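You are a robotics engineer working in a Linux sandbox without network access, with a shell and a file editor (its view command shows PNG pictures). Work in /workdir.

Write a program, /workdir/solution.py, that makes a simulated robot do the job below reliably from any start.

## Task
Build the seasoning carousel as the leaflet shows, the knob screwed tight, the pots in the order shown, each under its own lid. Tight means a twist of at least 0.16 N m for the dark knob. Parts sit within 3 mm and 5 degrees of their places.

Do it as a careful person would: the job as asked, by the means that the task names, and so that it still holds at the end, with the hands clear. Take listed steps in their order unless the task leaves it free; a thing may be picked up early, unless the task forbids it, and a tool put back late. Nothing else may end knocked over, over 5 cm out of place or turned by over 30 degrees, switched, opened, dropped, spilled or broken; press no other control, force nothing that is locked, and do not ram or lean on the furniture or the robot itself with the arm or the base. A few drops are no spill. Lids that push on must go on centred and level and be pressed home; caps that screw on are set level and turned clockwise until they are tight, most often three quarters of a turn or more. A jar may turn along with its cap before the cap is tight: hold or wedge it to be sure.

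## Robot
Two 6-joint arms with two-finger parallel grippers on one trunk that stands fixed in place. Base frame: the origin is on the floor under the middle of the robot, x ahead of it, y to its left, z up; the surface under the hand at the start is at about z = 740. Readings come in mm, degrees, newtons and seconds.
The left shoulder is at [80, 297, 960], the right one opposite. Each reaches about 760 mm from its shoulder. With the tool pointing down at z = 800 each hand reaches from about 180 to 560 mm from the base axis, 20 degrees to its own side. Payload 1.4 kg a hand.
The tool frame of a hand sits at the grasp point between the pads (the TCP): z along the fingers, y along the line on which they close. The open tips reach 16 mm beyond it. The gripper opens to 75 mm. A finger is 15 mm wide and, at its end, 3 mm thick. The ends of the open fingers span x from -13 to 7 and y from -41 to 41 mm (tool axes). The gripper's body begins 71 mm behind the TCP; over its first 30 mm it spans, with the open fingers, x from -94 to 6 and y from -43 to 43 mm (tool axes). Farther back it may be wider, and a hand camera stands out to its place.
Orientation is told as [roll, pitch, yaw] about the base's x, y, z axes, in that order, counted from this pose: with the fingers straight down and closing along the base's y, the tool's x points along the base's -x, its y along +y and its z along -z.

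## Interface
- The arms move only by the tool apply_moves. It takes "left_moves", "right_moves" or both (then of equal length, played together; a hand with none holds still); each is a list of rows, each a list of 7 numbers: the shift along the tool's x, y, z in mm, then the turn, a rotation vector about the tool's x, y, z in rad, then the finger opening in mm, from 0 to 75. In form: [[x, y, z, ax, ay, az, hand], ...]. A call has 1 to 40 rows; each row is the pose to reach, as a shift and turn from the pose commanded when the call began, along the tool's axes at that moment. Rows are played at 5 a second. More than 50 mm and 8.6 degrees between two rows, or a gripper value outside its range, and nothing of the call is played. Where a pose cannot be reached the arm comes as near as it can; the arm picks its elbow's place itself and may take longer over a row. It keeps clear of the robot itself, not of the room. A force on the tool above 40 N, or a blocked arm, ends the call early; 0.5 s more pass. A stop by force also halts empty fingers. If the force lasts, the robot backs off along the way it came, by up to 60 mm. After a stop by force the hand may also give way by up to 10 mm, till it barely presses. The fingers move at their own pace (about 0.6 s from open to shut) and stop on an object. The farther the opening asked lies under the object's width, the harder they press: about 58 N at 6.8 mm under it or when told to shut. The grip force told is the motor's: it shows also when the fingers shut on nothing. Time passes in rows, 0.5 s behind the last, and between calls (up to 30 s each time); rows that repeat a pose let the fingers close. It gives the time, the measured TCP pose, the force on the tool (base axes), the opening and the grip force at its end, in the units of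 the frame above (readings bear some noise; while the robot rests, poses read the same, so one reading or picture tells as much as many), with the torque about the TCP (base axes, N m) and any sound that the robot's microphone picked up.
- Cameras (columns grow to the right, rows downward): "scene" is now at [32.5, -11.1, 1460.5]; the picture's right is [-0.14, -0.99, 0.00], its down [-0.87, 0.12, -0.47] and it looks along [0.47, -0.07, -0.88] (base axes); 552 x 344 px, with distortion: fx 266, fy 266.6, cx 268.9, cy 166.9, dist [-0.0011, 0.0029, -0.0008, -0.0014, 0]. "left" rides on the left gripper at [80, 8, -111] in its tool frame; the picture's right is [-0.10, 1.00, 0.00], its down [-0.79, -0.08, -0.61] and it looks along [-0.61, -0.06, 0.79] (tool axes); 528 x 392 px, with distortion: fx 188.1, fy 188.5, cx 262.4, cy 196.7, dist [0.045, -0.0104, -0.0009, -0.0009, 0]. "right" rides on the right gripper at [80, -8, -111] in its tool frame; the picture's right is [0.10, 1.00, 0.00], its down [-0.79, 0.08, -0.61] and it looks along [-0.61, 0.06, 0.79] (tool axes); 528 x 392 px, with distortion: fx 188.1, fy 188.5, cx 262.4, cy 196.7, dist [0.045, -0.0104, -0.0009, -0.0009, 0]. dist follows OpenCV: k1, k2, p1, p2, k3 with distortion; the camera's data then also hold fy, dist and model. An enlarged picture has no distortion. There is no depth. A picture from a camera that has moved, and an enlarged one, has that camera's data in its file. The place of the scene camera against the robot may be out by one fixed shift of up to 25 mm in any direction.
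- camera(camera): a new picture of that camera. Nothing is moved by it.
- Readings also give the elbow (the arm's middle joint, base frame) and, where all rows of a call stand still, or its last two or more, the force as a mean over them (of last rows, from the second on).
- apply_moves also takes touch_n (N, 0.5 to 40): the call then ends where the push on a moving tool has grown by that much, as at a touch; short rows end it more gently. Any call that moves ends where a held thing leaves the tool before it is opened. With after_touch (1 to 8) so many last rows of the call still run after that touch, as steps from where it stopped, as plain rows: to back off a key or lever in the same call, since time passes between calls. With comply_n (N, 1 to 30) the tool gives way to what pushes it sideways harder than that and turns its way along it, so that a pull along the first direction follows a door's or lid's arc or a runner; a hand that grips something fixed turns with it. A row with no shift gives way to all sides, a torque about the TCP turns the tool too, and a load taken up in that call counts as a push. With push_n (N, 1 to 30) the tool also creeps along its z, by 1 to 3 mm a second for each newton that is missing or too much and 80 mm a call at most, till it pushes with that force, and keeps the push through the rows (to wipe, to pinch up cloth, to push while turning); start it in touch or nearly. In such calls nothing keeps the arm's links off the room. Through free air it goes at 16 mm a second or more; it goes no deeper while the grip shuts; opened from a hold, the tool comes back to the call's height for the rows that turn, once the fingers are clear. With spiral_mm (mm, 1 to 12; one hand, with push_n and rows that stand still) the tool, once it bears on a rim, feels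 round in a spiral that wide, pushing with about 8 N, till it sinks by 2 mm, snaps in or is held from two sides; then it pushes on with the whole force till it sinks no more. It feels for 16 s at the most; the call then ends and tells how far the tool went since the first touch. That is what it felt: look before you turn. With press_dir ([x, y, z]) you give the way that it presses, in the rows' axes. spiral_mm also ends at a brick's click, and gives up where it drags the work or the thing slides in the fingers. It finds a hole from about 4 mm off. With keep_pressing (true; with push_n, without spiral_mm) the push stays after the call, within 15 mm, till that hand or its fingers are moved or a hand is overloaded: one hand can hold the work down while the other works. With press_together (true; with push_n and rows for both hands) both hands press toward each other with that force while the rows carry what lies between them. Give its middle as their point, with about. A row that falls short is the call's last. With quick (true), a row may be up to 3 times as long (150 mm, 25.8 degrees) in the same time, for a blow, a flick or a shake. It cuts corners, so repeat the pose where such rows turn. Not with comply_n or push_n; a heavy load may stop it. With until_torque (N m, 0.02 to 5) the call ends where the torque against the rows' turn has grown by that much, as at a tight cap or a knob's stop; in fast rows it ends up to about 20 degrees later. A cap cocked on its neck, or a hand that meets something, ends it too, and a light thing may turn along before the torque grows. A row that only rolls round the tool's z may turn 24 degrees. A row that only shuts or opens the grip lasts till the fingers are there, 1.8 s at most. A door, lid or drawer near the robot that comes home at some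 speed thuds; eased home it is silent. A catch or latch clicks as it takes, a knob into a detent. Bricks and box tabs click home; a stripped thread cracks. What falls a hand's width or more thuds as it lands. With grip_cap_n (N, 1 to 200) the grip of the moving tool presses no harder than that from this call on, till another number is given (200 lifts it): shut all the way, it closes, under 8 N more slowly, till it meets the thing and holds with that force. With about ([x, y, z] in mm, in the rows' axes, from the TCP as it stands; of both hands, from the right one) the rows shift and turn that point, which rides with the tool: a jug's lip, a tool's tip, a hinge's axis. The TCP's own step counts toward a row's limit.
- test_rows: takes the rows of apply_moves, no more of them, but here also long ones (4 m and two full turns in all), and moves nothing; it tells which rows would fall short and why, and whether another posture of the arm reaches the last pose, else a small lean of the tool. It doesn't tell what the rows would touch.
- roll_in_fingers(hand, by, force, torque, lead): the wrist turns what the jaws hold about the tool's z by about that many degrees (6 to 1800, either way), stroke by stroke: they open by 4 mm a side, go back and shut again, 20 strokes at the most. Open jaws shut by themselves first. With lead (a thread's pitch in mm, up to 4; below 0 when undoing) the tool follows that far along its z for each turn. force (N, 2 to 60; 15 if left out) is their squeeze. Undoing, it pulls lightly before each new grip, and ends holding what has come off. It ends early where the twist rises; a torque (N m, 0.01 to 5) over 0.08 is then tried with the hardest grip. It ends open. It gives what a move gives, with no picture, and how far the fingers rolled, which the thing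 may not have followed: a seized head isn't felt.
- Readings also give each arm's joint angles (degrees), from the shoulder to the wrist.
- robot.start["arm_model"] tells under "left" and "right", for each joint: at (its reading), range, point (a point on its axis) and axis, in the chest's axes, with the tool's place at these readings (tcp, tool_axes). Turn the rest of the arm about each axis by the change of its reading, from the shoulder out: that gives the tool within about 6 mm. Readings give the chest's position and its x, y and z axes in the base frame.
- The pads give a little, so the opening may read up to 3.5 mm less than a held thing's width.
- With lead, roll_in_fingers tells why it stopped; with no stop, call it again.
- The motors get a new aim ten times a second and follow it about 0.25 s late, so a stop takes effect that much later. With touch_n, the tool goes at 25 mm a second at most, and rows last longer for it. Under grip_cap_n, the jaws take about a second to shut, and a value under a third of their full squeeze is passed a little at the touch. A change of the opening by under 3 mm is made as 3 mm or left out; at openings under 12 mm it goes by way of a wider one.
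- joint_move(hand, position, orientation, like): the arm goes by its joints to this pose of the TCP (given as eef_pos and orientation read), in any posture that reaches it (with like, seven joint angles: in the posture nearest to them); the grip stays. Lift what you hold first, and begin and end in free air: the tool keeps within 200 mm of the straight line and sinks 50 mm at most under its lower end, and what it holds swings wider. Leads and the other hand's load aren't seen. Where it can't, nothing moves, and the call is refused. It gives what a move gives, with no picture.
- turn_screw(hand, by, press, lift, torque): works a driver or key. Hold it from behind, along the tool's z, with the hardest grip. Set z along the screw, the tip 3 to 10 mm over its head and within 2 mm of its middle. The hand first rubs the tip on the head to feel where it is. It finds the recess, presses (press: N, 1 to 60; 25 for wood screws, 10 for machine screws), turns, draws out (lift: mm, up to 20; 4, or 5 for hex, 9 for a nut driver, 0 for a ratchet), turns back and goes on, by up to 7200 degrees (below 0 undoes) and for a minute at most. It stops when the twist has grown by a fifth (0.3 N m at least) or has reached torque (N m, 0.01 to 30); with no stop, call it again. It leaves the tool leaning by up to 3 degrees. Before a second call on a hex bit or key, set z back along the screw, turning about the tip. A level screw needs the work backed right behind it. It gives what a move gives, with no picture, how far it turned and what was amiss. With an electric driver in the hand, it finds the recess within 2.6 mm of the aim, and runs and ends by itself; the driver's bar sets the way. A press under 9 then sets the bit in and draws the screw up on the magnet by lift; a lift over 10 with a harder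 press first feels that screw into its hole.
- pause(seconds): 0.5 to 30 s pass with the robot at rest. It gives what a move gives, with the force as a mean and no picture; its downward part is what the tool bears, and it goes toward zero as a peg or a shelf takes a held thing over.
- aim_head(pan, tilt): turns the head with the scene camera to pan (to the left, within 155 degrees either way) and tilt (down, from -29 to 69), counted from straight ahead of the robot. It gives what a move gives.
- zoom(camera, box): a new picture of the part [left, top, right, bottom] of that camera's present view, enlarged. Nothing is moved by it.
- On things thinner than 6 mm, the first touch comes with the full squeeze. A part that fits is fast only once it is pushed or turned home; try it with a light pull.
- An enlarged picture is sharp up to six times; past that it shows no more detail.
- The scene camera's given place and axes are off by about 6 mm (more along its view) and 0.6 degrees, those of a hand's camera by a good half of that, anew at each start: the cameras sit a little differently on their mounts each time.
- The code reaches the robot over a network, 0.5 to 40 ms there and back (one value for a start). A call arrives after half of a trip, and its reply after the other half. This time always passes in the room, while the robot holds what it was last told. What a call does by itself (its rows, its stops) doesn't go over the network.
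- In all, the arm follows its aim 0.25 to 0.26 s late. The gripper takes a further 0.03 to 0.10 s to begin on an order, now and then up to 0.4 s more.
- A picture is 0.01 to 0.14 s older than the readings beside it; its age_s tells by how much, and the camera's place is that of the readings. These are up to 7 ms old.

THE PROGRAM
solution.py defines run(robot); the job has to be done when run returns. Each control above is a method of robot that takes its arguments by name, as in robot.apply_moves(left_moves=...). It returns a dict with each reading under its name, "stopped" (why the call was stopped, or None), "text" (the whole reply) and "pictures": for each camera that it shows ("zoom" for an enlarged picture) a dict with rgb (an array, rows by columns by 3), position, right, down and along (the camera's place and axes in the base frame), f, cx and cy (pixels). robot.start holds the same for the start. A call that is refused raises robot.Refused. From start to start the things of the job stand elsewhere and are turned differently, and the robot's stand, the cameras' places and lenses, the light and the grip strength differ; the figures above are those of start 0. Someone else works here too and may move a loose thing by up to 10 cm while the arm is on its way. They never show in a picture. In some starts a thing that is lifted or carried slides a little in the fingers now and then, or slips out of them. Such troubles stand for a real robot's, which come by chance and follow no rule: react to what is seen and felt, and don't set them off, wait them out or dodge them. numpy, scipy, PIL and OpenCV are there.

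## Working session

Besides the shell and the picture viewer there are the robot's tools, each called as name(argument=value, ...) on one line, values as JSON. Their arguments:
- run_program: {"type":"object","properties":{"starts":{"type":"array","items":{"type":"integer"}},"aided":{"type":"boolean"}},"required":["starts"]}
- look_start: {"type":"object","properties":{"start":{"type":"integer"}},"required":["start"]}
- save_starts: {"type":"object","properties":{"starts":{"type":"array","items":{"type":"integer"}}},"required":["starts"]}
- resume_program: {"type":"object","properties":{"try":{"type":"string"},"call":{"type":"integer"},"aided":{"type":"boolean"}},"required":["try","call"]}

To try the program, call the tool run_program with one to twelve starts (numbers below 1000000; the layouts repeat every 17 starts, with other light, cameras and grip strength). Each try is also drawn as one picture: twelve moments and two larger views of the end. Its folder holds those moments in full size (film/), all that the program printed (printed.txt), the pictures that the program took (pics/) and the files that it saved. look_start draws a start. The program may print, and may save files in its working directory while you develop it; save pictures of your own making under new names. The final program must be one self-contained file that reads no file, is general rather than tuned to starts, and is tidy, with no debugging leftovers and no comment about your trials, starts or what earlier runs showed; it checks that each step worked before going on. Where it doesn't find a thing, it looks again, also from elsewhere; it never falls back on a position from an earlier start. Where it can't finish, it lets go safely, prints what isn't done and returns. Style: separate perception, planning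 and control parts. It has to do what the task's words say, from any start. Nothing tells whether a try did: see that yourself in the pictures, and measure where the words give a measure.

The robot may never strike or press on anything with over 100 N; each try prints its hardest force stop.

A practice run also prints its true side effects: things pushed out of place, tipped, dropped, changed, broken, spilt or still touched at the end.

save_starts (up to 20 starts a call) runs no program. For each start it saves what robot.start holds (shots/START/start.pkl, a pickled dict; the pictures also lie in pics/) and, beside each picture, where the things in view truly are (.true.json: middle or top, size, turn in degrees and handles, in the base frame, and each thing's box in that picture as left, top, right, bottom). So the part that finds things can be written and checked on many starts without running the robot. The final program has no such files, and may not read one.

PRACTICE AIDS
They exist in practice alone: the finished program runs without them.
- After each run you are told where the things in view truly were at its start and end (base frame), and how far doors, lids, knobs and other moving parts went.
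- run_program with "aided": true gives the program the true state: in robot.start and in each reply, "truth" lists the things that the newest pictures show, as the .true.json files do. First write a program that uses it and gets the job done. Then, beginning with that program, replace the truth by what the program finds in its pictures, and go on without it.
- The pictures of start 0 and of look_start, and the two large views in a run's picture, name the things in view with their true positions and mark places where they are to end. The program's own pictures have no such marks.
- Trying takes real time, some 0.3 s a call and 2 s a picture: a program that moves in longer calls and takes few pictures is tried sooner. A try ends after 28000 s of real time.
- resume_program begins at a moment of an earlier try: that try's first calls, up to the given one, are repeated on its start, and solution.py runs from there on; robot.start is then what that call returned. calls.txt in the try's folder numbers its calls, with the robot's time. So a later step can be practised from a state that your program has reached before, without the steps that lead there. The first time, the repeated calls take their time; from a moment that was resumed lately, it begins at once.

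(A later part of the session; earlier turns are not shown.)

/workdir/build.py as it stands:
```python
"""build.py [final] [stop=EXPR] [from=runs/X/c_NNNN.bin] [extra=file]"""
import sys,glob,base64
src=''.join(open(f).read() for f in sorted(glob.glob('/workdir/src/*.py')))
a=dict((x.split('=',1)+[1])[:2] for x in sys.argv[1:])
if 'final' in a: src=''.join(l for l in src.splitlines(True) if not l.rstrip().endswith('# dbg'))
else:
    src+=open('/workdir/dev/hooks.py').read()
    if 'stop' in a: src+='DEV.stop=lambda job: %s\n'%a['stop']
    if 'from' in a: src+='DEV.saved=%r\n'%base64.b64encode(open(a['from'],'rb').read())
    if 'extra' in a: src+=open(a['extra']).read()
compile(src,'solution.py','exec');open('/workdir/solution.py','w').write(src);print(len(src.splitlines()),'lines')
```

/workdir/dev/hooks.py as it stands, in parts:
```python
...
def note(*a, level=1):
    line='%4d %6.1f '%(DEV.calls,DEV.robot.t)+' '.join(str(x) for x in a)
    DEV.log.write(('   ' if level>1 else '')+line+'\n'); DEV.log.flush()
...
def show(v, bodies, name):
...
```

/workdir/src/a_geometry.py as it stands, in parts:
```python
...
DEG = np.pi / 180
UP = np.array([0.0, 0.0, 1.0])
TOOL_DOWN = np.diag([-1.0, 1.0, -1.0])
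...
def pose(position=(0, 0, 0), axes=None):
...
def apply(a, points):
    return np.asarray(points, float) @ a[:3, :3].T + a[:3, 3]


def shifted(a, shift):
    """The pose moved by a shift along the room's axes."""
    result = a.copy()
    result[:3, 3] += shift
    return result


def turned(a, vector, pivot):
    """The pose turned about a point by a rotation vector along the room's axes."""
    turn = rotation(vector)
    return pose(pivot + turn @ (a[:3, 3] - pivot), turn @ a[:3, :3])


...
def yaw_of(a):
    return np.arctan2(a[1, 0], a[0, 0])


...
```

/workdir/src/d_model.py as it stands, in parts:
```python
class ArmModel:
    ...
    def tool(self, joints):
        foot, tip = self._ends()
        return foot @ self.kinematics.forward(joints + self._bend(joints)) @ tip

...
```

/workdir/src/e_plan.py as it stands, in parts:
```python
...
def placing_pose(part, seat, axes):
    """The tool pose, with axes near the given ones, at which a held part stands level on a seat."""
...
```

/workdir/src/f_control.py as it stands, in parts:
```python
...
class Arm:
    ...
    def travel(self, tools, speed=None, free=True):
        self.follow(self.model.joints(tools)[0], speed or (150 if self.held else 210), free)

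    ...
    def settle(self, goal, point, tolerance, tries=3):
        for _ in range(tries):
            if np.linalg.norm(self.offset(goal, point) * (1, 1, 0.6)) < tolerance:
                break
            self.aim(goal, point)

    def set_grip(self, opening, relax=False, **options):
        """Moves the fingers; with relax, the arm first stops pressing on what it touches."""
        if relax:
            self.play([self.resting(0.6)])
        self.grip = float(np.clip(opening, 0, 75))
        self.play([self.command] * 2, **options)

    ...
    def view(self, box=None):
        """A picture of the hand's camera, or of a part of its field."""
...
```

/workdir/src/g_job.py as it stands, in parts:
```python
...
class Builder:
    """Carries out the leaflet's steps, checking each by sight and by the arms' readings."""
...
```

run_program(starts=[17,18,21,23])

```text
start 17: the program ran to its end; ended at 421 s after 308 calls; force stops 0; side effects: none; picture: runs/015_start17/film.png
truly, at the start (base frame, mm): brass bush middle [649.0, 313.0, 766.0], turned 97.0 degrees; ball cage middle [687.0, 116.0, 752.0], turned -175.0 degrees; steel ball middle [270.0, 158.0, 750.0], turned -161.0 degrees; steel ball middle [683.0, 376.0, 750.0], turned -155.0 degrees; steel ball middle [584.0, 346.0, 750.0], turned 148.0 degrees; steel ball middle [468.0, 199.0, 750.0], turned 146.0 degrees; steel ball middle [268.0, 98.0, 750.0], turned 15.0 degrees; steel ball middle [355.0, 279.0, 750.0], turned -37.0 degrees; steel ball middle [706.0, 235.0, 750.0], turned -61.0 degrees; steel ball middle [369.0, 353.0, 750.0], turned 160.0 degrees; gold platter middle [690.0, -117.0, 756.0], turned -91.0 degrees; red pot middle [680.0, -305.0, 761.0], turned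 14.0 degrees; red lid middle [328.0, 87.0, 754.0], turned -171.0 degrees; green pot middle [346.0, -323.0, 761.0], turned 180.0 degrees; green lid middle [296.0, -18.0, 754.0], turned -50.0 degrees; blue pot middle [414.0, -396.0, 761.0], turned 59.0 degrees
truly, at the end (base frame, mm): brass bush middle [505.0, 50.0, 778.0], turned 71.0 degrees; ball cage middle [505.0, 50.0, 768.0], turned 164.0 degrees; steel ball middle [454.0, 22.0, 762.0], turned 180.0 degrees; steel ball middle [556.0, 78.0, 762.0], turned -158.0 degrees; steel ball middle [521.0, 106.0, 762.0], turned 133.0 degrees; steel ball middle [533.0, -1.0, 762.0], turned -28.0 degrees; steel ball middle [490.0, -6.0, 762.0], turned -69.0 degrees; steel ball middle [561.0, 34.0, 762.0], turned -83.0 degrees; gold platter middle [505.0, 50.0, 788.0], turned -91.0 degrees; red pot middle [680.0, -305.0, 761.0], turned 14.0 degrees; red lid middle [328.0, 87.0, 754.0], turned -171.0 degrees; green lid middle [241.0, 29.0, 754.0], turned -39.0 degrees; blue lid middle [378.0, -41.0, 754.0], turned -8.0 degrees; yellow pot middle [441.0, -194.0, 761.0], turned -98.0 degrees; dark knob middle [565.0, 439.0, 757.0], turned 171.0 degrees; carousel foot middle [505.0, 50.0, 780.0], turned -90.0 degrees
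calls 308 pics 83 cpu 56

start 18: the program ran to its end; ended at 102 s after 66 calls; force stops 0; side effects: none; picture: runs/015_start18/film.png
truly, at the start (base frame, mm): brass bush middle [489.0, 136.0, 766.0], turned 113.0 degrees; ball cage middle [674.0, 194.0, 752.0], turned -92.0 degrees; steel ball middle [373.0, 156.0, 750.0], turned -81.0 degrees; steel ball middle [343.0, 293.0, 750.0], turned -86.0 degrees; steel ball middle [424.0, 152.0, 750.0], turned -87.0 degrees; steel ball middle [341.0, 96.0, 750.0], turned -18.0 degrees; steel ball middle [750.0, 347.0, 750.0], turned 50.0 degrees; steel ball middle [419.0, 112.0, 750.0], turned 52.0 degrees; steel ball middle [374.0, 35.0, 750.0], turned 83.0 degrees; steel ball middle [488.0, 469.0, 750.0], turned 171.0 degrees; gold platter middle [685.0, -150.0, 756.0], turned -90.0 degrees; red pot middle [311.0, -58.0, 761.0], turned -131.0 degrees; red lid middle [697.0, 29.0, 754.0], turned -44.0 degrees; green pot middle [421.0, -132.0, 761.0], turned -13.0 degrees; green lid middle [518.0, -315.0, 754.0], turned 170.0 degrees; blue pot middle [450.0, -266.0, 761.0], turned -4.0 degrees
truly, at the end (base frame, mm): brass bush middle [505.0, 0.0, 778.0], turned 103.0 degrees; ball cage middle [643.0, 163.0, 752.0], turned -89.0 degrees; steel ball middle [373.0, 156.0, 750.0], turned -81.0 degrees; steel ball middle [343.0, 293.0, 750.0], turned -86.0 degrees; steel ball middle [424.0, 152.0, 750.0], turned -87.0 degrees; steel ball middle [341.0, 96.0, 750.0], turned -18.0 degrees; steel ball middle [750.0, 347.0, 750.0], turned 50.0 degrees; steel ball middle [419.0, 112.0, 750.0], turned 52.0 degrees; steel ball middle [374.0, 35.0, 750.0], turned 83.0 degrees; gold platter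 middle [685.0, -150.0, 756.0], turned -90.0 degrees; red pot middle [311.0, -58.0, 761.0], turned -131.0 degrees; red lid middle [697.0, 29.0, 754.0], turned -44.0 degrees; green pot middle [421.0, -132.0, 761.0], turned -13.0 degrees; green lid middle [518.0, -315.0, 754.0], turned 170.0 degrees; blue pot middle [450.0, -266.0, 761.0], turned -4.0 degrees; blue lid middle [497.0, -173.0, 754.0], turned -151.0 degrees
ls)[0], speed or (150 if self.held else 210), free)
    ~~~~~~~~~~~^^^^^^^^^^^^^^^^^^^^^^^^^^^^^^^^^^^^^^^^^^^^^^^^^^^^^^^^^^^^^^^^^^^^^^^^^
  File "solution.py", line 1320, in follow
    raise Trouble(f"the {self.hand} arm was stopped ({stopped})")
<run_path>.Trouble: the left arm was stopped (stopped in row 6 (left hand): the held thing left the tool; the commanded pose is now the measured one)

calls 66 pics 27 cpu 31

start 21: the program ran to its end; ended at 382 s after 271 calls; force stops 0; side effects: none; picture: runs/015_start21/film.png
truly, at the start (base frame, mm): brass bush middle [447.0, 481.0, 766.0], turned -116.0 degrees; ball cage middle [641.0, 279.0, 752.0], turned -122.0 degrees; steel ball middle [261.0, 205.0, 750.0], turned 121.0 degrees; steel ball middle [393.0, 276.0, 750.0], turned 5.0 degrees; steel ball middle [333.0, 395.0, 750.0], turned -112.0 degrees; steel ball middle [393.0, 203.0, 750.0], turned 105.0 degrees; steel ball middle [543.0, 503.0, 750.0], turned -125.0 degrees; steel ball middle [345.0, 115.0, 750.0], turned -136.0 degrees; steel ball middle [500.0, 208.0, 750.0], turned -110.0 degrees; gold platter middle [690.0, -98.0, 756.0], turned -90.0 degrees; red pot middle [510.0, -319.0, 761.0], turned -143.0 degrees; red lid middle [235.0, -178.0, 754.0], turned 23.0 degrees; green pot middle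 [650.0, -252.0, 761.0], turned -162.0 degrees; green lid middle [459.0, -118.0, 754.0], turned 39.0 degrees; blue pot middle [374.0, -435.0, 761.0], turned -107.0 degrees; blue lid middle [355.0, -14.0, 754.0], turned 42.0 degrees
truly, at the end (base frame, mm): brass bush middle [505.0, 50.0, 778.0], turned 179.0 degrees; ball cage middle [505.0, 50.0, 768.0], turned -156.0 degrees; steel ball middle [528.0, -3.0, 762.0], turned 79.0 degrees; steel ball middle [451.0, 27.0, 762.0], turned -124.0 degrees; steel ball middle [484.0, -5.0, 762.0], turned -37.0 degrees; steel ball middle [559.0, 29.0, 762.0], turned -172.0 degrees; steel ball middle [558.0, 73.0, 762.0], turned 164.0 degrees; steel ball middle [526.0, 104.0, 762.0], turned -121.0 degrees; gold platter middle [505.0, 50.0, 788.0], turned -91.0 degrees; red pot middle [510.0, -319.0, 761.0], turned -143.0 degrees; red lid middle [235.0, -178.0, 754.0], turned 23.0 degrees; green pot middle [650.0, -252.0, 761.0], turned -162.0 degrees; green lid middle [459.0, -118.0, 754.0], turned 39.0 degrees; blue lid middle [355.0, -14.0, 754.0], turned 42.0 degrees; yellow pot middle [427.0, -263.0, 761.0], turned -131.0 degrees; yellow lid middle [356.0, -128.0, 754.0], turned -143.0 degrees
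calls 271 pics 75 cpu 53

start 23: the program ran to its end; ended at 432 s after 314 calls; force stops 0; side effects: none; picture: runs/015_start23/film.png
truly, at the start (base frame, mm): brass bush middle [346.0, -181.0, 766.0], turned 19.0 degrees; ball cage middle [674.0, -15.0, 752.0], turned -96.0 degrees; steel ball middle [733.0, 113.0, 750.0], turned 116.0 degrees; steel ball middle [450.0, -79.0, 750.0], turned 95.0 degrees; steel ball middle [559.0, 111.0, 750.0], turned -56.0 degrees; steel ball middle [313.0, 34.0, 750.0], turned 12.0 degrees; steel ball middle [561.0, 36.0, 750.0], turned 28.0 degrees; steel ball middle [519.0, 215.0, 750.0], turned 62.0 degrees; steel ball middle [570.0, 159.0, 750.0], turned 9.0 degrees; steel ball middle [534.0, -49.0, 750.0], turned -152.0 degrees; gold platter middle [687.0, -335.0, 756.0], turned -90.0 degrees; red pot middle [244.0, -589.0, 761.0], turned -101.0 degrees; red lid middle [484.0, -660.0, 754.0], turned 2.0 degrees; green pot middle [307.0, -105.0, 761.0], turned 6.0 degrees; green lid middle [352.0, -279.0, 754.0], turned 37.0 degrees; blue pot middle [273.0, -469.0, 761.0], turned -163.0 degrees
truly, at the end (base frame, mm): brass bush middle [505.0, -201.0, 778.0], turned 9.0 degrees; ball cage middle [505.0, -201.0, 768.0], turned -119.0 degrees; steel ball middle [476.0, -252.0, 762.0], turned 75.0 degrees; steel ball middle [561.0, -185.0, 762.0], turned 69.0 degrees; steel ball middle [449.0, -217.0, 762.0], turned -25.0 degrees; steel ball middle [521.0, -256.0, 762.0], turned -7.0 degrees; steel ball middle [455.0, -172.0, 762.0], turned 9.0 degrees; steel ball middle [533.0, -150.0, 762.0], turned -18.0 degrees; steel ball middle [489.0, -146.0, 762.0], turned -172.0 degrees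; gold platter middle [505.0, -201.0, 788.0], turned -90.0 degrees; red pot middle [244.0, -589.0, 761.0], turned -101.0 degrees; red lid middle [484.0, -660.0, 754.0], turned 2.0 degrees; green pot middle [307.0, -105.0, 761.0], turned 6.0 degrees; green lid middle [352.0, -279.0, 754.0], turned 37.0 degrees; blue pot middle [273.0, -469.0, 761.0], turned -163.0 degrees; blue lid middle [663.0, -505.0, 754.0], turned 157.0 degrees
calls 314 pics 84 cpu 57
```

```bash
cd /workdir; grep -v '^    \s*[0-9]* *[0-9.]* \(follow\|checkpoint\)' runs/015_start18/log.txt | cut -c1-200 | sed -n '7,60p' | grep -v '^ *File\|^    '; ls runs/015_start17/c_* | tail -1; tail -2 runs/015_start17/calls.txt;  grep -v 'follow\|checkpoint' runs/015_start17/log.txt | tail -22 | cut -c1-220
```

```text
  29   56.3 look 0.86 704 |  0.00 [ 0.24  0.22 -0.51 -0.15  0.36  0.26]
  29   56.3 MOVE bush left cost 0.1 -20/24 -30/24 [496.54 124.16 740.  ] -> [511.04 -12.04 752.  ]
  31   58.7 look 0.83 743 |  0.00 [-0.03 -2.51  0.28 -0.13 -0.03  0.18] | bush 0.80 [-0.19  0.02 -0.   -0.    0.    0.  ]
  33   60.5 look 0.82 713 |  0.00 [-0.4  -0.53 -0.43 -0.01 -0.06  0.03] | bush 0.87 [-0.07 -0.06 -0.    0.    0.   -0.  ]
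  35   63.8 grasp off [-0.2   0.43 -0.52]
  36   64.9 width 19.0 45.2
  38   67.5 look 0.87 700 |  0.00 [-0.41  0.52  0.34 -0.05  0.03  0.01] | bush 0.87 [ 1.12 -0.08 -0.26  0.    0.42  0.01] | base 0.90 [-0.06  0.02 -0.03  0.03  0.03  0.  ]
  38   67.5 align 24 [ 0.07 -1.2  -3.92] tilt 0.6
  42   71.6 look 0.87 702 |  0.00 [ 0.51 -0.68  0.68  0.03  0.07  0.05] | bush 0.93 [-0.47 -0.59 -0.89  0.06  0.23 -0.06] | base 0.92 [-0.03  0.03 -0.01  0.01  0.03  0.  ]
  42   71.6 align 5 [-1.1   0.57 -1.14] tilt 0.2
  45   74.1 look 0.87 703 |  0.00 [-0.01 -0.32  0.35  0.01  0.01  0.09] | bush 0.91 [ 0.12 -0.34 -0.38  0.09  0.13 -0.08] | base 0.91 [ 0.    0.01 -0.01  0.02  0.04 -0.  ]
  45   74.1 align 5 [-0.39  0.8  -0.21] tilt 0.3
  46   75.7 lower to 66.0: 62.7 [-1.68  0.74] [2.7, -1.7, 0.3]
  47   77.0 lower to 48.0: 49.4 [ 0.07 -0.2 ] [3.7, -3.1, 2.8]
  48   78.5 lower to 30.0: 31.9 [0.38 0.35] [0.8, -1.4, 1.4]
  49   80.0 lower to 12.0: 13.2 [0.46 0.09] [1.0, -0.1, 1.0]
  50   81.6 lower to -3.5: -0.7 [ 0.36 -0.11] [0.1, -1.3, 3.0]
  54   86.2 look 0.85 720 |  0.00 [ 0.17 -0.79  0.67  0.01  0.08  0.13] | bush 0.85 [-0.05  0.4   0.52  0.26  0.18  0.  ] | base 0.88 [ 0.08 -0.05 -0.    0.01  0.04 -0.  ]
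  54   86.2 MOVE cage left cost 0.3 -10/33 -30/33 [681.83 180.38 740.  ] -> [511.08 -12.05 756.94]
  56   89.4 look 0.86 403 |  0.00 [-2.25 -1.37 -1.7   0.01 -0.13  0.14] | cage 0.92 [ 0.33  0.03 -0.   -0.   -0.   -0.18]
  60   93.5 look 0.84 393 |  0.00 [ 0.76  0.28  0.27 -0.1   0.09  0.01] | cage 0.92 [ 0.03 -0.05 -0.   -0.   -0.   -0.11]
  63   97.4 grasp off [-0.02 -0.35  0.81]
  64   99.0 width 30.7 55.8
  65  101.3 stopped stopped in row 6 (left hand): the held thing left the tool; the commanded pose is now the measured one time_s: 101.3
left_eef_pos: [602.0, 108.0, 814.4]
left_orientation: [1.2, -35.6, -20.6]
left_force: [-0.7, 0.9, -1.0]
left_torque: [0.06, -0.05, 0.01]
left_grip_width: 23.8
left_finger_force: 0.2
left_joint angles: [19.8, 53.5, 0.0, 69.2, 21.7, 90.7, -0.7]
left_elbow: [278.8, 222.1, 1116.9]
right_ee
  66  102.1 TROUBLE the left arm was stopped (stopped in row 6 (left hand): the held thing left the tool; the commanded pose is now the measured one)
  66  102.1 Traceback (most recent call last):
runs/015_start17/c_0308.bin
307 420.9 s apply_moves
308 420.9 s camera
 259  374.1 look 0.76 383 |  0.00 [-1.13 -1.98 -1.54  0.11  0.02  0.08] | platter 0.76 [ 0.63  1.13 -0.   -0.   -0.    0.25]
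 264  379.8 look 0.74 386 |  0.00 [ 3.36  0.48  2.1  -0.13  0.21  0.07] | platter 0.74 [-0.07  0.16  0.   -0.   -0.   -0.3 ]
 269  386.7 grasp off [-0.61  0.17 -0.96]
 270  387.8 width 41.6 48.7
 273  391.4 look 0.79 667 |  0.00 [ 2.04  0.04  0.97 -0.04  0.22 -0.09] | platter 0.76 [-1.01 -0.66 -4.52 -0.29  0.19  0.33] | base 0.73 [ 0.08 -0.06  0.02  0.01  0.01 -0.  ]
 273  391.4 align 24 [-7.87 -3.34 -9.65] tilt 1.6
 278  395.7 look 0.79 678 |  0.00 [ 1.63  1.5   0.88 -0.07  0.07 -0.14] | platter 0.77 [-1.38  0.96 -1.8  -0.17  0.05  0.12] | base 0.69 [-0.    0.01  0.   -0.    0.01 -0.  ]
 278  395.7 align 13 [-3.59 -3.46 -5.46] tilt 0.8
 282  398.5 look 0.82 699 |  0.00 [-0.72 -0.99  0.07 -0.04 -0.05  0.06] | platter 0.80 [ 1.08 -0.5   0.5   0.13 -0.09  0.09] | base 0.78 [ 0.05  0.02  0.01 -0.    0.01 -0.  ]
 282  398.5 align 5 [ 0.72 -1.59 -0.23] tilt 0.3
 285  400.1 look 0.82 700 |  0.00 [ 0.15  0.63  0.34 -0.03 -0.03 -0.02] | platter 0.80 [-0.25  0.62 -0.34  0.   -0.02 -0.02] | base 0.80 [-0.01  0.03 -0.   -0.    0.    0.  ]
 285  400.1 align 5 [-0.68  0.48 -0.95] tilt 0.1
 290  404.3 look 0.81 689 |  0.00 [ 0.19 -0.37 -0.03 -0.08 -0.01 -0.06] | platter 0.78 [ 0.03 -0.39 -0.11  0.02  0.03  0.11] | base 0.80 [-0.04 -0.04 -0.01  0.    0.   -0.  ]
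 290  404.3 align 5 [ 0.07 -1.29 -1.95] tilt 0.5
 295  408.4 look 0.81 686 |  0.00 [-0.03 -0.68  0.47  0.02 -0.03  0.05] | platter 0.78 [ 0.61 -0.43 -0.4  -0.01  0.01 -0.11] | base 0.76 [ 0.   -0.01  0.    0.    0.   -0.  ]
 295  408.4 align 5 [-1.75 -2.27 -1.85] tilt 0.8
 300  412.3 look 0.81 692 |  0.00 [ 0.11 -0.18  0.3   0.01 -0.04  0.01] | platter 0.78 [ 0.22 -0.07 -0.26  0.03 -0.06  0.01] | base 0.76 [-0.05  0.02 -0.01 -0.    0.    0.  ]
 300  412.3 align 5 [-0.25 -1.19 -0.57] tilt 0.6
 302  415.1 lower to 26.0: 22.7 [-3.12 -2.54] [-1.3, -0.8, -0.2]
 303  416.4 lower to 8.0: 8.2 [0.07 0.23] [0.5, -0.1, -1.8]
 304  417.8 lower to -3.5: 0.0 [0.83 1.06] [3.8, 2.9, -1.5]
 308  420.9 look 0.80 494 |  0.00 [ 1.07  0.22  0.69  0.02  0.09 -0.11] | platter 0.77 [ 0.36  0.02 -0.08 -0.12  0.    0.01] | base 0.00 [ 0.01  0.01 -0.01 -0.    0.   -0.  ]
```

```bash
cd /workdir; cat > dev/x2.py <<'E'
def screw(self, move):
    arm, knob, seat = move.arm, move.part, move.seat
    axis=seat.position; h=arm.hand
    def state(tag):
        note(tag,'yaw %.1f'%(yaw_of(arm.tool.pose@pose(axes=TOOL_DOWN))/DEG),'foot',apply(arm.tool.pose@grip,np.zeros(3))-axis,'w',arm.opening,arm.reply[h+'_finger_force'],'F',arm.reply[h+'_force'],'M',arm.reply[h+'_torque'],'lead',arm.lead/DEG,arm.reply['text'].split('time_s')[0][:100], [l for l in arm.reply['text'].split('\n') if 'sound' in l or 'hear' in l])
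    grip=knob.local.copy();state('start')
    v=arm.view([200,130,330,230]);show(v,[],'z')
    def at(angle,z): return shifted(turned(placing_pose(knob,seat,move.put),UP*angle*DEG,axis),UP*z)
    now=0
    for stroke in range(16):
        z=apply(arm.tool.pose@grip,np.zeros(3))[2]-axis[2]
        for part in range(2):
            to=now-(40 if stroke else 20)
            arm.travel(np.array([at(a,z-1.5) for a in np.linspace(now,to,12)[1:]]),120,free=False);now=to
            state('  stroke %d'%stroke)
        z=apply(arm.tool.pose@grip,np.zeros(3))[2]-axis[2]
        arm.set_grip(29+10,relax=True);state('open')
        arm.travel(np.array([at(a,z) for a in np.linspace(now,40,12)]),200);now=40
        arm.settle(at(40,z),apply(grip,np.zeros(3)),1.5,2)
        v=arm.view([200,130,330,230]);show(v,[],'z')
        arm.set_grip(20,grip_cap_n=15);state('shut')
    arm.set_grip(20,grip_cap_n=200)
Builder.screw=screw
E
python build.py from=runs/015_start17/c_0308.bin extra=dev/x2.py 'stop=job.world.knob.parent is not None'
```

```text
1786 lines
```

resume_program(try="015_start17", call=308)

```text
start 17: the program ran to its end; ended at 430 s after 3 calls; force stops 0; side effects: none; picture: runs/016_start17/film.png
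truly, at the start (base frame, mm): brass bush middle [649.0, 313.0, 766.0], turned 97.0 degrees; ball cage middle [687.0, 116.0, 752.0], turned -175.0 degrees; steel ball middle [270.0, 158.0, 750.0], turned -161.0 degrees; steel ball middle [683.0, 376.0, 750.0], turned -155.0 degrees; steel ball middle [584.0, 346.0, 750.0], turned 148.0 degrees; steel ball middle [468.0, 199.0, 750.0], turned 146.0 degrees; steel ball middle [268.0, 98.0, 750.0], turned 15.0 degrees; steel ball middle [355.0, 279.0, 750.0], turned -37.0 degrees; steel ball middle [706.0, 235.0, 750.0], turned -61.0 degrees; steel ball middle [369.0, 353.0, 750.0], turned 160.0 degrees; gold platter middle [690.0, -117.0, 756.0], turned -91.0 degrees; red pot middle [680.0, -305.0, 761.0], turned 14.0 degrees; red lid middle [328.0, 87.0, 754.0], turned -171.0 degrees; green pot middle [346.0, -323.0, 761.0], turned 180.0 degrees; green lid middle [296.0, -18.0, 754.0], turned -50.0 degrees; blue pot middle [414.0, -396.0, 761.0], turned 59.0 degrees
truly, at the end (base frame, mm): gold platter middle [505.0, 50.0, 788.0], turned -91.0 degrees; red pot middle [680.0, -305.0, 761.0], turned 14.0 degrees; red lid middle [328.0, 87.0, 754.0], turned -171.0 degrees; green pot middle [346.0, -323.0, 761.0], turned 180.0 degrees; green lid middle [241.0, 29.0, 754.0], turned -39.0 degrees; blue pot middle [414.0, -396.0, 761.0], turned 59.0 degrees; blue lid middle [378.0, -41.0, 754.0], turned -8.0 degrees; yellow pot middle [441.0, -194.0, 761.0], turned -98.0 degrees; yellow lid middle [467.0, -315.0, 754.0], turned -166.0 degrees; dark knob middle [565.0, 439.0, 757.0], turned 171.0 degrees; ball rack middle [465.0, 335.0, 745.0], turned -90.0 degrees
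tesIO();p=P(f,4);p.images=images;p.dump(o);return zlib.compress(f.getvalue(),1)
                                            ~~~~~~^^^
  File "solution.py", line 1735, in reducer_override
    d=dict(o.__dict__);d['image']=d['image'].astype(np.uint8) if s.images else None;d['_edges']=None
                                  ^^^^^^^^^^^^^^^^^
AttributeError: 'NoneType' object has no attribute 'astype'

calls 311 pics 1 cpu 0
```

```bash
cd /workdir; sed -i "s/d\['image'\].astype(np.uint8) if s.images else None/d['image'].astype(np.uint8) if s.images and d['image'] is not None else None/" dev/hooks.py; python build.py from=runs/015_start17/c_0308.bin extra=dev/x2.py 'stop=job.world.knob.parent is not None'
```

```text
1786 lines
```

resume_program(try="015_start17", call=308)

```text
start 17: the program ran to its end; ended at 660 s after 140 calls; force stops 0; side effects: none; picture: runs/017_start17/film.png
truly, at the start (base frame, mm): brass bush middle [649.0, 313.0, 766.0], turned 97.0 degrees; ball cage middle [687.0, 116.0, 752.0], turned -175.0 degrees; steel ball middle [270.0, 158.0, 750.0], turned -161.0 degrees; steel ball middle [683.0, 376.0, 750.0], turned -155.0 degrees; steel ball middle [584.0, 346.0, 750.0], turned 148.0 degrees; steel ball middle [468.0, 199.0, 750.0], turned 146.0 degrees; steel ball middle [268.0, 98.0, 750.0], turned 15.0 degrees; steel ball middle [355.0, 279.0, 750.0], turned -37.0 degrees; steel ball middle [706.0, 235.0, 750.0], turned -61.0 degrees; steel ball middle [369.0, 353.0, 750.0], turned 160.0 degrees; gold platter middle [690.0, -117.0, 756.0], turned -91.0 degrees; red pot middle [680.0, -305.0, 761.0], turned 14.0 degrees; red lid middle [328.0, 87.0, 754.0], turned -171.0 degrees; green pot middle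 [346.0, -323.0, 761.0], turned 180.0 degrees; green lid middle [296.0, -18.0, 754.0], turned -50.0 degrees; blue pot middle [414.0, -396.0, 761.0], turned 59.0 degrees
truly, at the end (base frame, mm): brass bush middle [505.0, 50.0, 778.0], turned 71.0 degrees; gold platter middle [505.0, 50.0, 788.0], turned -91.0 degrees; red pot middle [680.0, -305.0, 761.0], turned 14.0 degrees; red lid middle [328.0, 87.0, 754.0], turned -171.0 degrees; green pot middle [346.0, -323.0, 761.0], turned 180.0 degrees; green lid middle [241.0, 29.0, 754.0], turned -39.0 degrees; blue pot middle [414.0, -396.0, 761.0], turned 59.0 degrees; blue lid middle [378.0, -41.0, 754.0], turned -8.0 degrees; yellow pot middle [441.0, -194.0, 761.0], turned -98.0 degrees; yellow lid middle [467.0, -315.0, 754.0], turned -166.0 degrees; dark knob middle [505.0, 50.0, 827.0], turned -37.0 degrees; ball rack middle [465.0, 335.0, 745.0], turned -90.0 degrees; leaflet middle [909.0, 50.0, 873.0], turned -90.0 degrees
calls 448 pics 22 cpu 3
```

```bash
cd /workdir; grep -v 'follow\|checkpoint' runs/017_start17/log.txt | cut -c1-220
```

```text
 308  420.9 MOVE knob left cost 0.0 20/18 -30/18 [562.67 431.05 740.  ] -> [504.6   42.13 804.37]
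 311  430.3 look 0.88 85 |  0.00 [-0.09  0.41 -0.4  -0.    0.   -0.07] | knob 0.89 [ 0.28 -1.09  0.    0.   -0.    0.  ]
 313  431.9 look 0.81 89 |  0.00 [-0.13  0.52 -0.18 -0.02  0.   -0.06] | knob 0.87 [ 0.28 -0.06  0.    0.   -0.    0.  ]
 315  434.9 grasp off [-0.95  0.07  0.12]
 316  436.0 width 29.0 50.1
 318  440.0 look 0.78 455 |  0.00 [-0.3   0.78  0.08 -0.06  0.02 -0.09] | knob 0.77 [ 0.65  1.28  0.34  0.83 -1.75  0.1 ] | base 0.00 [-0.07  0.14 -0.04 -0.02 -0.03  0.  ]
 318  440.0 align 24 [ 0.24  0.15 -0.11] tilt 2.0
 322  444.1 look 0.79 458 |  0.00 [-0.11 -0.28  0.15 -0.02  0.03 -0.01] | knob 0.74 [-0.09 -0.32 -0.07  0.    0.09  0.01] | base 0.00 [-0.02  0.09 -0.01 -0.02 -0.03  0.  ]
 322  444.1 align 5 [-0.19  0.43 -1.93] tilt 0.6
 323  445.7 lower to 13.0: 13.1 [ 0.22 -0.63] [-0.5, 1.0, 1.4]
 324  447.3 lower to -3.5: 9.3 [0.26 0.74] [6.5, -3.2, 8.9]
 324  447.3 start yaw -32.4 foot [0.26 0.74 9.29] w 29.0 50.1 F [6.5, -3.2, 8.9] M [-0.01, 0.06, 0.02] lead [-0.06  1.67  2.09 -2.69 -0.23 -0.19]  []
 326  449.2   stroke 0 yaw -49.6 foot [0.59 1.45 9.87] w 29.0 49.9 F [-3.7, 1.1, 0.6] M [0.1, -0.09, 0.08] lead [-0.12  0.64  0.25 -0.36 -0.79 -0.74]  []
 327  451.3   stroke 0 yaw -70.1 foot [0.41 1.3  9.92] w 29.0 49.9 F [-8.8, 3.9, -1.3] M [0.01, -0.16, 0.07] lead [-0.16  0.85 -0.12 -0.11 -0.74 -0.32]  []
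 329  453.2 open yaw -70.1 foot [ 0.49  1.05 10.21] w 38.9 0.2 F [-0.5, 0.1, 0.4] M [0.02, 0.04, -0.02] lead [-0.13  0.16  0.38 -0.43 -0.23 -0.27]  []
 332  458.2 shut yaw 10.1 foot [ 0.3  -0.14  8.36] w 29.4 10.3 F [-5.2, 3.1, 0.0] M [-0.15, -0.09, -0.04] lead [ 0.18  0.6  -0.52  0.59  0.53  0.18]  []
 333  461.1   stroke 1 yaw -29.4 foot [1.26 0.3  8.99] w 29.4 10.7 F [8.7, -4.7, -0.9] M [0.09, 0.11, 0.06] lead [-0.16 -1.01  0.23 -0.18 -0.7  -0.83]  []
 334  464.1   stroke 1 yaw -69.8 foot [0.57 0.89 7.73] w 29.4 10.1 F [-8.5, 3.7, -0.6] M [-0.02, -0.06, 0.05] lead [-0.21  0.9  -0.53  0.5  -0.81 -0.57]  []
 336  465.9 open yaw -69.8 foot [0.77 1.09 7.94] w 39.3 0.0 F [-7.2, 3.8, -1.4] M [-0.02, -0.1, 0.01] lead [-0.08  0.24 -0.04  0.08 -0.17 -0.16]  []
 341  473.4 shut yaw 10.7 foot [2.56 0.06 6.55] w 29.4 11.5 F [3.9, -2.6, 2.9] M [0.04, 0.13, -0.08] lead [ 0.24  0.06  0.94 -0.98  0.26  0.29]  []
 342  476.3   stroke 2 yaw -29.4 foot [ 3.13 -0.79  7.11] w 29.4 11.1 F [4.9, -3.9, -0.3] M [-0.02, 0.03, 0.09] lead [-0.21 -1.17  0.38  0.24 -0.84 -1.03]  []
 343  479.3   stroke 2 yaw -69.9 foot [ 1.61 -1.37  6.14] w 29.4 10.8 F [-8.8, 4.6, 0.2] M [0.03, -0.21, 0.09] lead [-0.21  0.41  0.35  0.15 -0.37 -0.67]  []
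 345  480.9 open yaw -69.9 foot [ 1.2  -1.42  6.13] w 39.3 0.1 F [3.1, -1.9, 1.6] M [0.03, 0.07, -0.01] lead [-0.1  -0.02  0.46 -0.27 -0.1  -0.31]  []
 348  485.8 shut yaw 10.1 foot [ 1.04 -0.41  6.79] w 29.7 9.9 F [-7.1, 5.1, -0.1] M [-0.11, -0.1, 0.03] lead [0.16 0.46 0.16 0.1  0.5  0.27]  []
 349  488.7   stroke 3 yaw -29.7 foot [1.52 0.15 7.41] w 29.7 10.0 F [1.6, -1.7, -1.2] M [0.01, -0.01, 0.09] lead [-0.17 -0.91  0.1   0.04 -0.65 -0.68]  []
 350  491.6   stroke 3 yaw -69.8 foot [0.9  0.58 6.34] w 29.7 10.0 F [-9.5, 3.6, -0.5] M [0.01, -0.21, 0.08] lead [-0.14  0.65  0.08 -0.   -0.57 -0.62]  []
 352  493.4 open yaw -69.8 foot [1.5  0.17 6.15] w 38.6 0.1 F [3.2, -1.0, 0.4] M [0.0, 0.01, 0.03] lead [-0.13  0.25  0.03  0.18 -0.32 -0.4 ]  []
 356  499.8 shut yaw 11.8 foot [-0.04 -0.57  5.77] w 29.4 14.7 F [-3.4, 2.7, 0.0] M [-0.02, 0.01, -0.04] lead [ 0.17  0.5  -0.01  0.42  0.39  0.15]  []
 357  502.8   stroke 4 yaw -29.7 foot [0.62 0.37 6.29] w 29.4 14.2 F [0.9, -1.4, -2.2] M [0.02, -0.06, 0.1] lead [-0.11 -1.09  0.52 -0.21 -0.71 -0.58]  []
 358  505.7   stroke 4 yaw -69.8 foot [0.17 0.15 5.56] w 29.4 14.1 F [1.5, -0.3, 1.9] M [0.02, -0.08, 0.06] lead [-0.17  0.87 -0.21  0.45 -0.73 -0.63]  []
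 360  507.5 open yaw -69.8 foot [0.06 0.2  5.55] w 39.3 0.2 F [-3.1, 1.3, 0.3] M [0.0, -0.03, -0.01] lead [-0.1  -0.08  0.69 -0.29 -0.46 -0.24]  []
 364  513.7 shut yaw 10.3 foot [-0.8  -0.77  3.13] w 29.4 11.2 F [3.8, -1.8, 1.7] M [0.03, 0.1, 0.03] lead [0.16 0.12 0.21 0.07 0.49 0.07]  []
 365  516.6   stroke 5 yaw -29.7 foot [0.38 0.95 3.69] w 29.4 11.0 F [6.2, -2.9, 0.1] M [0.07, -0.02, 0.1] lead [-0.1  -0.88  0.13 -0.03 -0.79 -0.61]  []
 366  519.6   stroke 5 yaw -69.7 foot [0.38 1.61 2.54] w 29.4 11.0 F [-6.5, 3.6, -0.6] M [0.02, -0.12, 0.08] lead [-0.08  0.86 -0.25  0.35 -0.89 -0.66]  []
 368  521.4 open yaw -69.7 foot [0.48 1.8  2.84] w 39.3 0.0 F [-2.2, 1.0, -0.4] M [0.03, -0.05, 0.05] lead [ 0.    0.05  0.51 -0.18 -0.24 -0.21]  []
 371  526.5 shut yaw 10.2 foot [-0.02 -0.45  0.65] w 29.4 11.7 F [-4.6, 3.3, 0.6] M [-0.14, -0.1, -0.01] lead [0.24 0.27 0.22 0.27 0.55 0.22]  []
 372  529.4   stroke 6 yaw -29.5 foot [1.01 0.51 1.29] w 29.4 11.5 F [-3.0, 1.2, -3.2] M [0.0, 0.05, 0.09] lead [-0.07 -1.15  0.4  -0.08 -0.68 -0.66]  []
 373  532.3   stroke 6 yaw -69.7 foot [0.46 0.86 0.24] w 29.4 11.6 F [-9.8, 4.7, -0.5] M [0.03, -0.16, 0.09] lead [-0.09  0.53  0.14  0.14 -0.7  -0.56]  []
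 375  534.2 open yaw -69.7 foot [0.56 0.66 0.54] w 38.6 0.1 F [-2.3, 1.6, 0.2] M [0.04, -0.08, 0.01] lead [-0.04 -0.2   0.72 -0.29 -0.19 -0.13]  []
 378  539.2 shut yaw 10.4 foot [-0.12 -0.66  0.91] w 29.4 13.9 F [-5.7, 5.0, -0.4] M [-0.12, -0.05, 0.01] lead [ 0.16  0.75 -0.4   0.59  0.4   0.12]  []
 379  542.2   stroke 7 yaw -29.7 foot [0.89 0.92 1.58] w 29.0 14.0 F [0.2, -0.8, -2.4] M [0.06, -0.06, 0.08] lead [-0.1  -1.12  0.45 -0.33 -0.72 -0.64]  []
 380  545.1   stroke 7 yaw -69.7 foot [0.38 1.19 0.55] w 29.0 13.5 F [-1.6, 0.2, 1.4] M [0.12, -0.17, 0.08] lead [-0.08  0.75 -0.19  0.19 -0.67 -0.67]  []
 382  546.9 open yaw -69.9 foot [-0.19  1.63  0.65] w 39.3 0.1 F [1.6, -1.3, 0.2] M [0.07, -0.01, 0.0] lead [-0.04  0.1   0.19 -0.24 -0.36 -0.12]  []
 385  551.8 shut yaw 10.3 foot [ 0.04 -0.3   1.45] w 29.4 11.5 F [-7.1, 3.6, 0.0] M [-0.08, -0.08, 0.02] lead [ 0.21  0.41  0.41 -0.22  0.51  0.05]  []
 386  554.7   stroke 8 yaw -29.7 foot [1.05 0.83 1.99] w 29.4 11.9 F [3.4, -2.7, -0.8] M [0.14, 0.0, 0.1] lead [-0.07 -0.89  0.06  0.03 -0.51 -0.54]  []
 387  557.7   stroke 8 yaw -69.8 foot [0.57 1.19 1.01] w 29.4 11.9 F [-9.3, 3.8, 0.5] M [-0.02, -0.2, 0.1] lead [-0.15  0.5   0.39 -0.25 -0.71 -0.53]  []
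 389  559.5 open yaw -69.8 foot [1.17 0.57 1.11] w 39.3 0.2 F [1.9, -0.1, 0.6] M [0.0, 0.04, 0.03] lead [-0.12  0.19  0.26  0.05 -0.17 -0.32]  []
 392  564.4 shut yaw 10.2 foot [0.86 0.31 0.67] w 29.4 11.0 F [-7.0, 3.9, 0.4] M [-0.07, -0.06, -0.03] lead [ 0.25  0.59 -0.14  0.4   0.54  0.29]  []
 393  567.3   stroke 9 yaw -29.5 foot [1.47 0.35 1.06] w 29.4 11.4 F [1.3, -2.2, 0.1] M [0.17, 0.05, 0.11] lead [-0.04 -1.32  0.87 -0.48 -0.48 -0.48]  []
 394  570.2   stroke 9 yaw -69.3 foot [0.87 0.5  0.22] w 29.4 11.5 F [-8.3, 4.4, 0.1] M [-0.09, -0.1, 0.08] lead [-0.15  0.75 -0.1   0.38 -0.75 -0.85]  []
 396  572.0 open yaw -69.2 foot [0.97 0.74 0.42] w 39.6 0.1 F [-1.4, -0.4, -0.7] M [0.03, -0.05, 0.01] lead [-0.04  0.21  0.25  0.02 -0.17 -0.06]  []
 399  577.1 shut yaw 10.5 foot [ 0.39 -0.68 -0.56] w 29.4 9.6 F [-5.7, 3.6, -0.2] M [-0.09, -0.06, -0.01] lead [0.2  0.32 0.32 0.07 0.58 0.16]  []
 400  580.1   stroke 10 yaw -29.5 foot [ 1.11 -0.13  0.09] w 29.0 9.8 F [-4.5, 2.5, -3.7] M [-0.06, -0.1, 0.09] lead [-0.16 -0.9   0.06  0.14 -0.72 -0.72]  []
 401  583.0   stroke 10 yaw -69.6 foot [ 0.75  0.41 -0.78] w 29.0 9.3 F [-7.7, 4.0, 0.1] M [-0.01, -0.17, 0.11] lead [-0.11  0.51  0.37 -0.11 -0.62 -0.63]  []
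 403  584.8 open yaw -69.6 foot [-1.05  1.03 -3.89] w 39.3 0.2 F [-7.0, 3.4, -0.4] M [-0.02, -0.09, -0.01] lead [-0.06  0.03 -0.14  0.07 -0.08 -0.04]  []
 406  589.7 shut yaw 10.3 foot [ 0.66 -0.57 -0.73] w 29.4 11.9 F [-4.3, 3.1, 0.2] M [-0.07, -0.05, -0.02] lead [0.13 0.39 0.31 0.03 0.29 0.2 ]  []
 407  592.6   stroke 11 yaw -29.8 foot [ 1.54  0.89 -0.41] w 29.4 11.7 F [-1.3, -1.1, -1.2] M [0.06, -0.08, 0.01] lead [-0.1  -1.13  0.4  -0.06 -0.55 -0.3 ]  []
 408  595.5   stroke 11 yaw -69.4 foot [ 1.09  0.58 -1.14] w 29.4 12.2 F [-7.0, 3.3, -0.4] M [-0.01, 0.01, 0.07] lead [-0.14  1.22 -1.08  1.26 -0.61 -0.9 ]  []
 410  597.4 open yaw -69.4 foot [-0.15  1.02 -3.44] w 39.3 0.1 F [3.9, -2.3, -0.2] M [0.01, 0.01, 0.03] lead [-0.08  0.09 -0.28  0.31  0.06 -0.03]  []
 413  602.4 shut yaw 10.6 foot [ 0.07  0.31 -1.09] w 29.4 12.4 F [-2.3, 1.6, 0.4] M [-0.06, 0.01, -0.02] lead [ 0.09  0.91 -0.71  0.73  0.26 -0.02]  []
 414  605.4   stroke 12 yaw -29.6 foot [ 0.46  1.02 -0.64] w 29.4 12.4 F [2.5, -2.5, -1.2] M [-0.01, -0.05, 0.07] lead [-0.16 -0.99  0.61 -0.44 -0.77 -0.73]  []
 415  608.3   stroke 12 yaw -69.7 foot [ 0.2   1.2  -1.17] w 29.4 11.7 F [-1.5, 0.2, 1.2] M [0.07, -0.06, 0.06] lead [-0.17  1.02 -0.13  0.23 -0.79 -0.69]  []
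 417  610.1 open yaw -69.8 foot [ 0.35  1.59 -1.07] w 39.6 0.0 F [-1.0, 0.9, -0.4] M [0.02, 0.02, 0.02] lead [-0.04  0.31  0.33 -0.14 -0.19 -0.11]  []
 422  617.7 shut yaw 10.6 foot [ 1.28 -0.51 -0.45] w 29.0 10.9 F [1.4, -0.2, 1.1] M [-0.02, 0.1, -0.05] lead [ 0.08  0.4   0.14 -0.23  0.12  0.21]  []
 423  620.6   stroke 13 yaw -29.3 foot [ 1.84 -0.44  0.09] w 29.0 10.1 F [-3.0, 0.2, -2.8] M [0.04, -0.12, 0.12] lead [-0.15 -0.93  0.22  0.15 -0.72 -0.9 ]  []
 424  623.5   stroke 13 yaw -69.7 foot [ 1.15 -0.09 -0.94] w 29.0 10.1 F [-4.6, 0.7, 1.9] M [0.0, -0.12, 0.09] lead [-0.13  1.24 -0.94  1.07 -0.58 -0.64]  []
 426  625.2 open yaw -69.7 foot [ 1.09 -0.26 -0.75] w 39.3 0.1 F [-0.5, -0.1, 0.9] M [0.03, -0.03, 0.01] lead [-0.1   0.13  0.38 -0.23 -0.28 -0.14]  []
 429  630.0 shut yaw 10.3 foot [-0.26 -0.39 -2.07] w 29.4 11.9 F [-5.5, 2.9, -0.4] M [-0.12, -0.06, -0.01] lead [0.15 0.48 0.07 0.1  0.46 0.18]  []
 430  633.0   stroke 14 yaw -29.3 foot [ 0.84  0.88 -1.61] w 29.4 11.4 F [-0.6, 1.2, -2.0] M [0.09, -0.08, 0.12] lead [-0.07 -1.    0.22 -0.2  -0.53 -0.79]  []
 431  635.9   stroke 14 yaw -69.4 foot [ 0.49  1.12 -2.65] w 29.4 11.9 F [-6.7, 2.0, 0.2] M [0.04, -0.09, 0.1] lead [-0.14  0.95 -0.55  0.49 -0.7  -0.85]  []
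 433  638.0 open yaw -69.4 foot [ 0.39  1.02 -2.35] w 39.3 0.1 F [2.7, -1.7, 0.6] M [0.03, 0.02, 0.02] lead [-0.11  0.12  0.25 -0.19 -0.21 -0.16]  []
 436  643.1 shut yaw 10.3 foot [ 0.91 -0.44 -2.09] w 29.4 11.6 F [-5.1, 4.2, 0.3] M [-0.18, -0.03, -0.02] lead [ 0.1   0.86 -0.5   0.64  0.36  0.26]  []
 437  646.1   stroke 15 yaw -29.7 foot [ 1.87  0.09 -1.32] w 29.4 10.2 F [4.5, -3.1, -0.9] M [0.14, 0.05, 0.06] lead [-0.12 -1.13  0.51 -0.19 -0.64 -0.6 ]  []
 438  649.0   stroke 15 yaw -69.9 foot [ 0.98  0.26 -2.55] w 29.4 11.3 F [-8.7, 3.7, 0.9] M [0.0, -0.17, 0.09] lead [-0.14  0.94 -0.54  0.6  -0.58 -0.53]  []
 440  650.8 open yaw -69.9 foot [ 1.54 -0.37 -3.85] w 39.6 0.0 F [3.0, -1.9, 0.2] M [0.05, 0.01, -0.02] lead [-0.13  0.11 -0.12  0.41 -0.34 -0.35]  []
 443  655.9 shut yaw 10.3 foot [ 0.83 -0.57 -2.04] w 29.0 9.1 F [-2.5, 2.6, 1.5] M [-0.06, -0.05, 0.01] lead [0.18 0.47 0.24 0.05 0.46 0.12]  []
 448  660.0 look 0.76 422 |  0.00 [ 0.75  1.37  0.53 -0.03  0.15 -0.06] | knob 0.75 [ 2.05 -1.15  2.08 -1.91  0.98 -0.  ] | base 0.00 [ 0.13 -0.12  0.04  0.01 -0.03 -0.  ]
```

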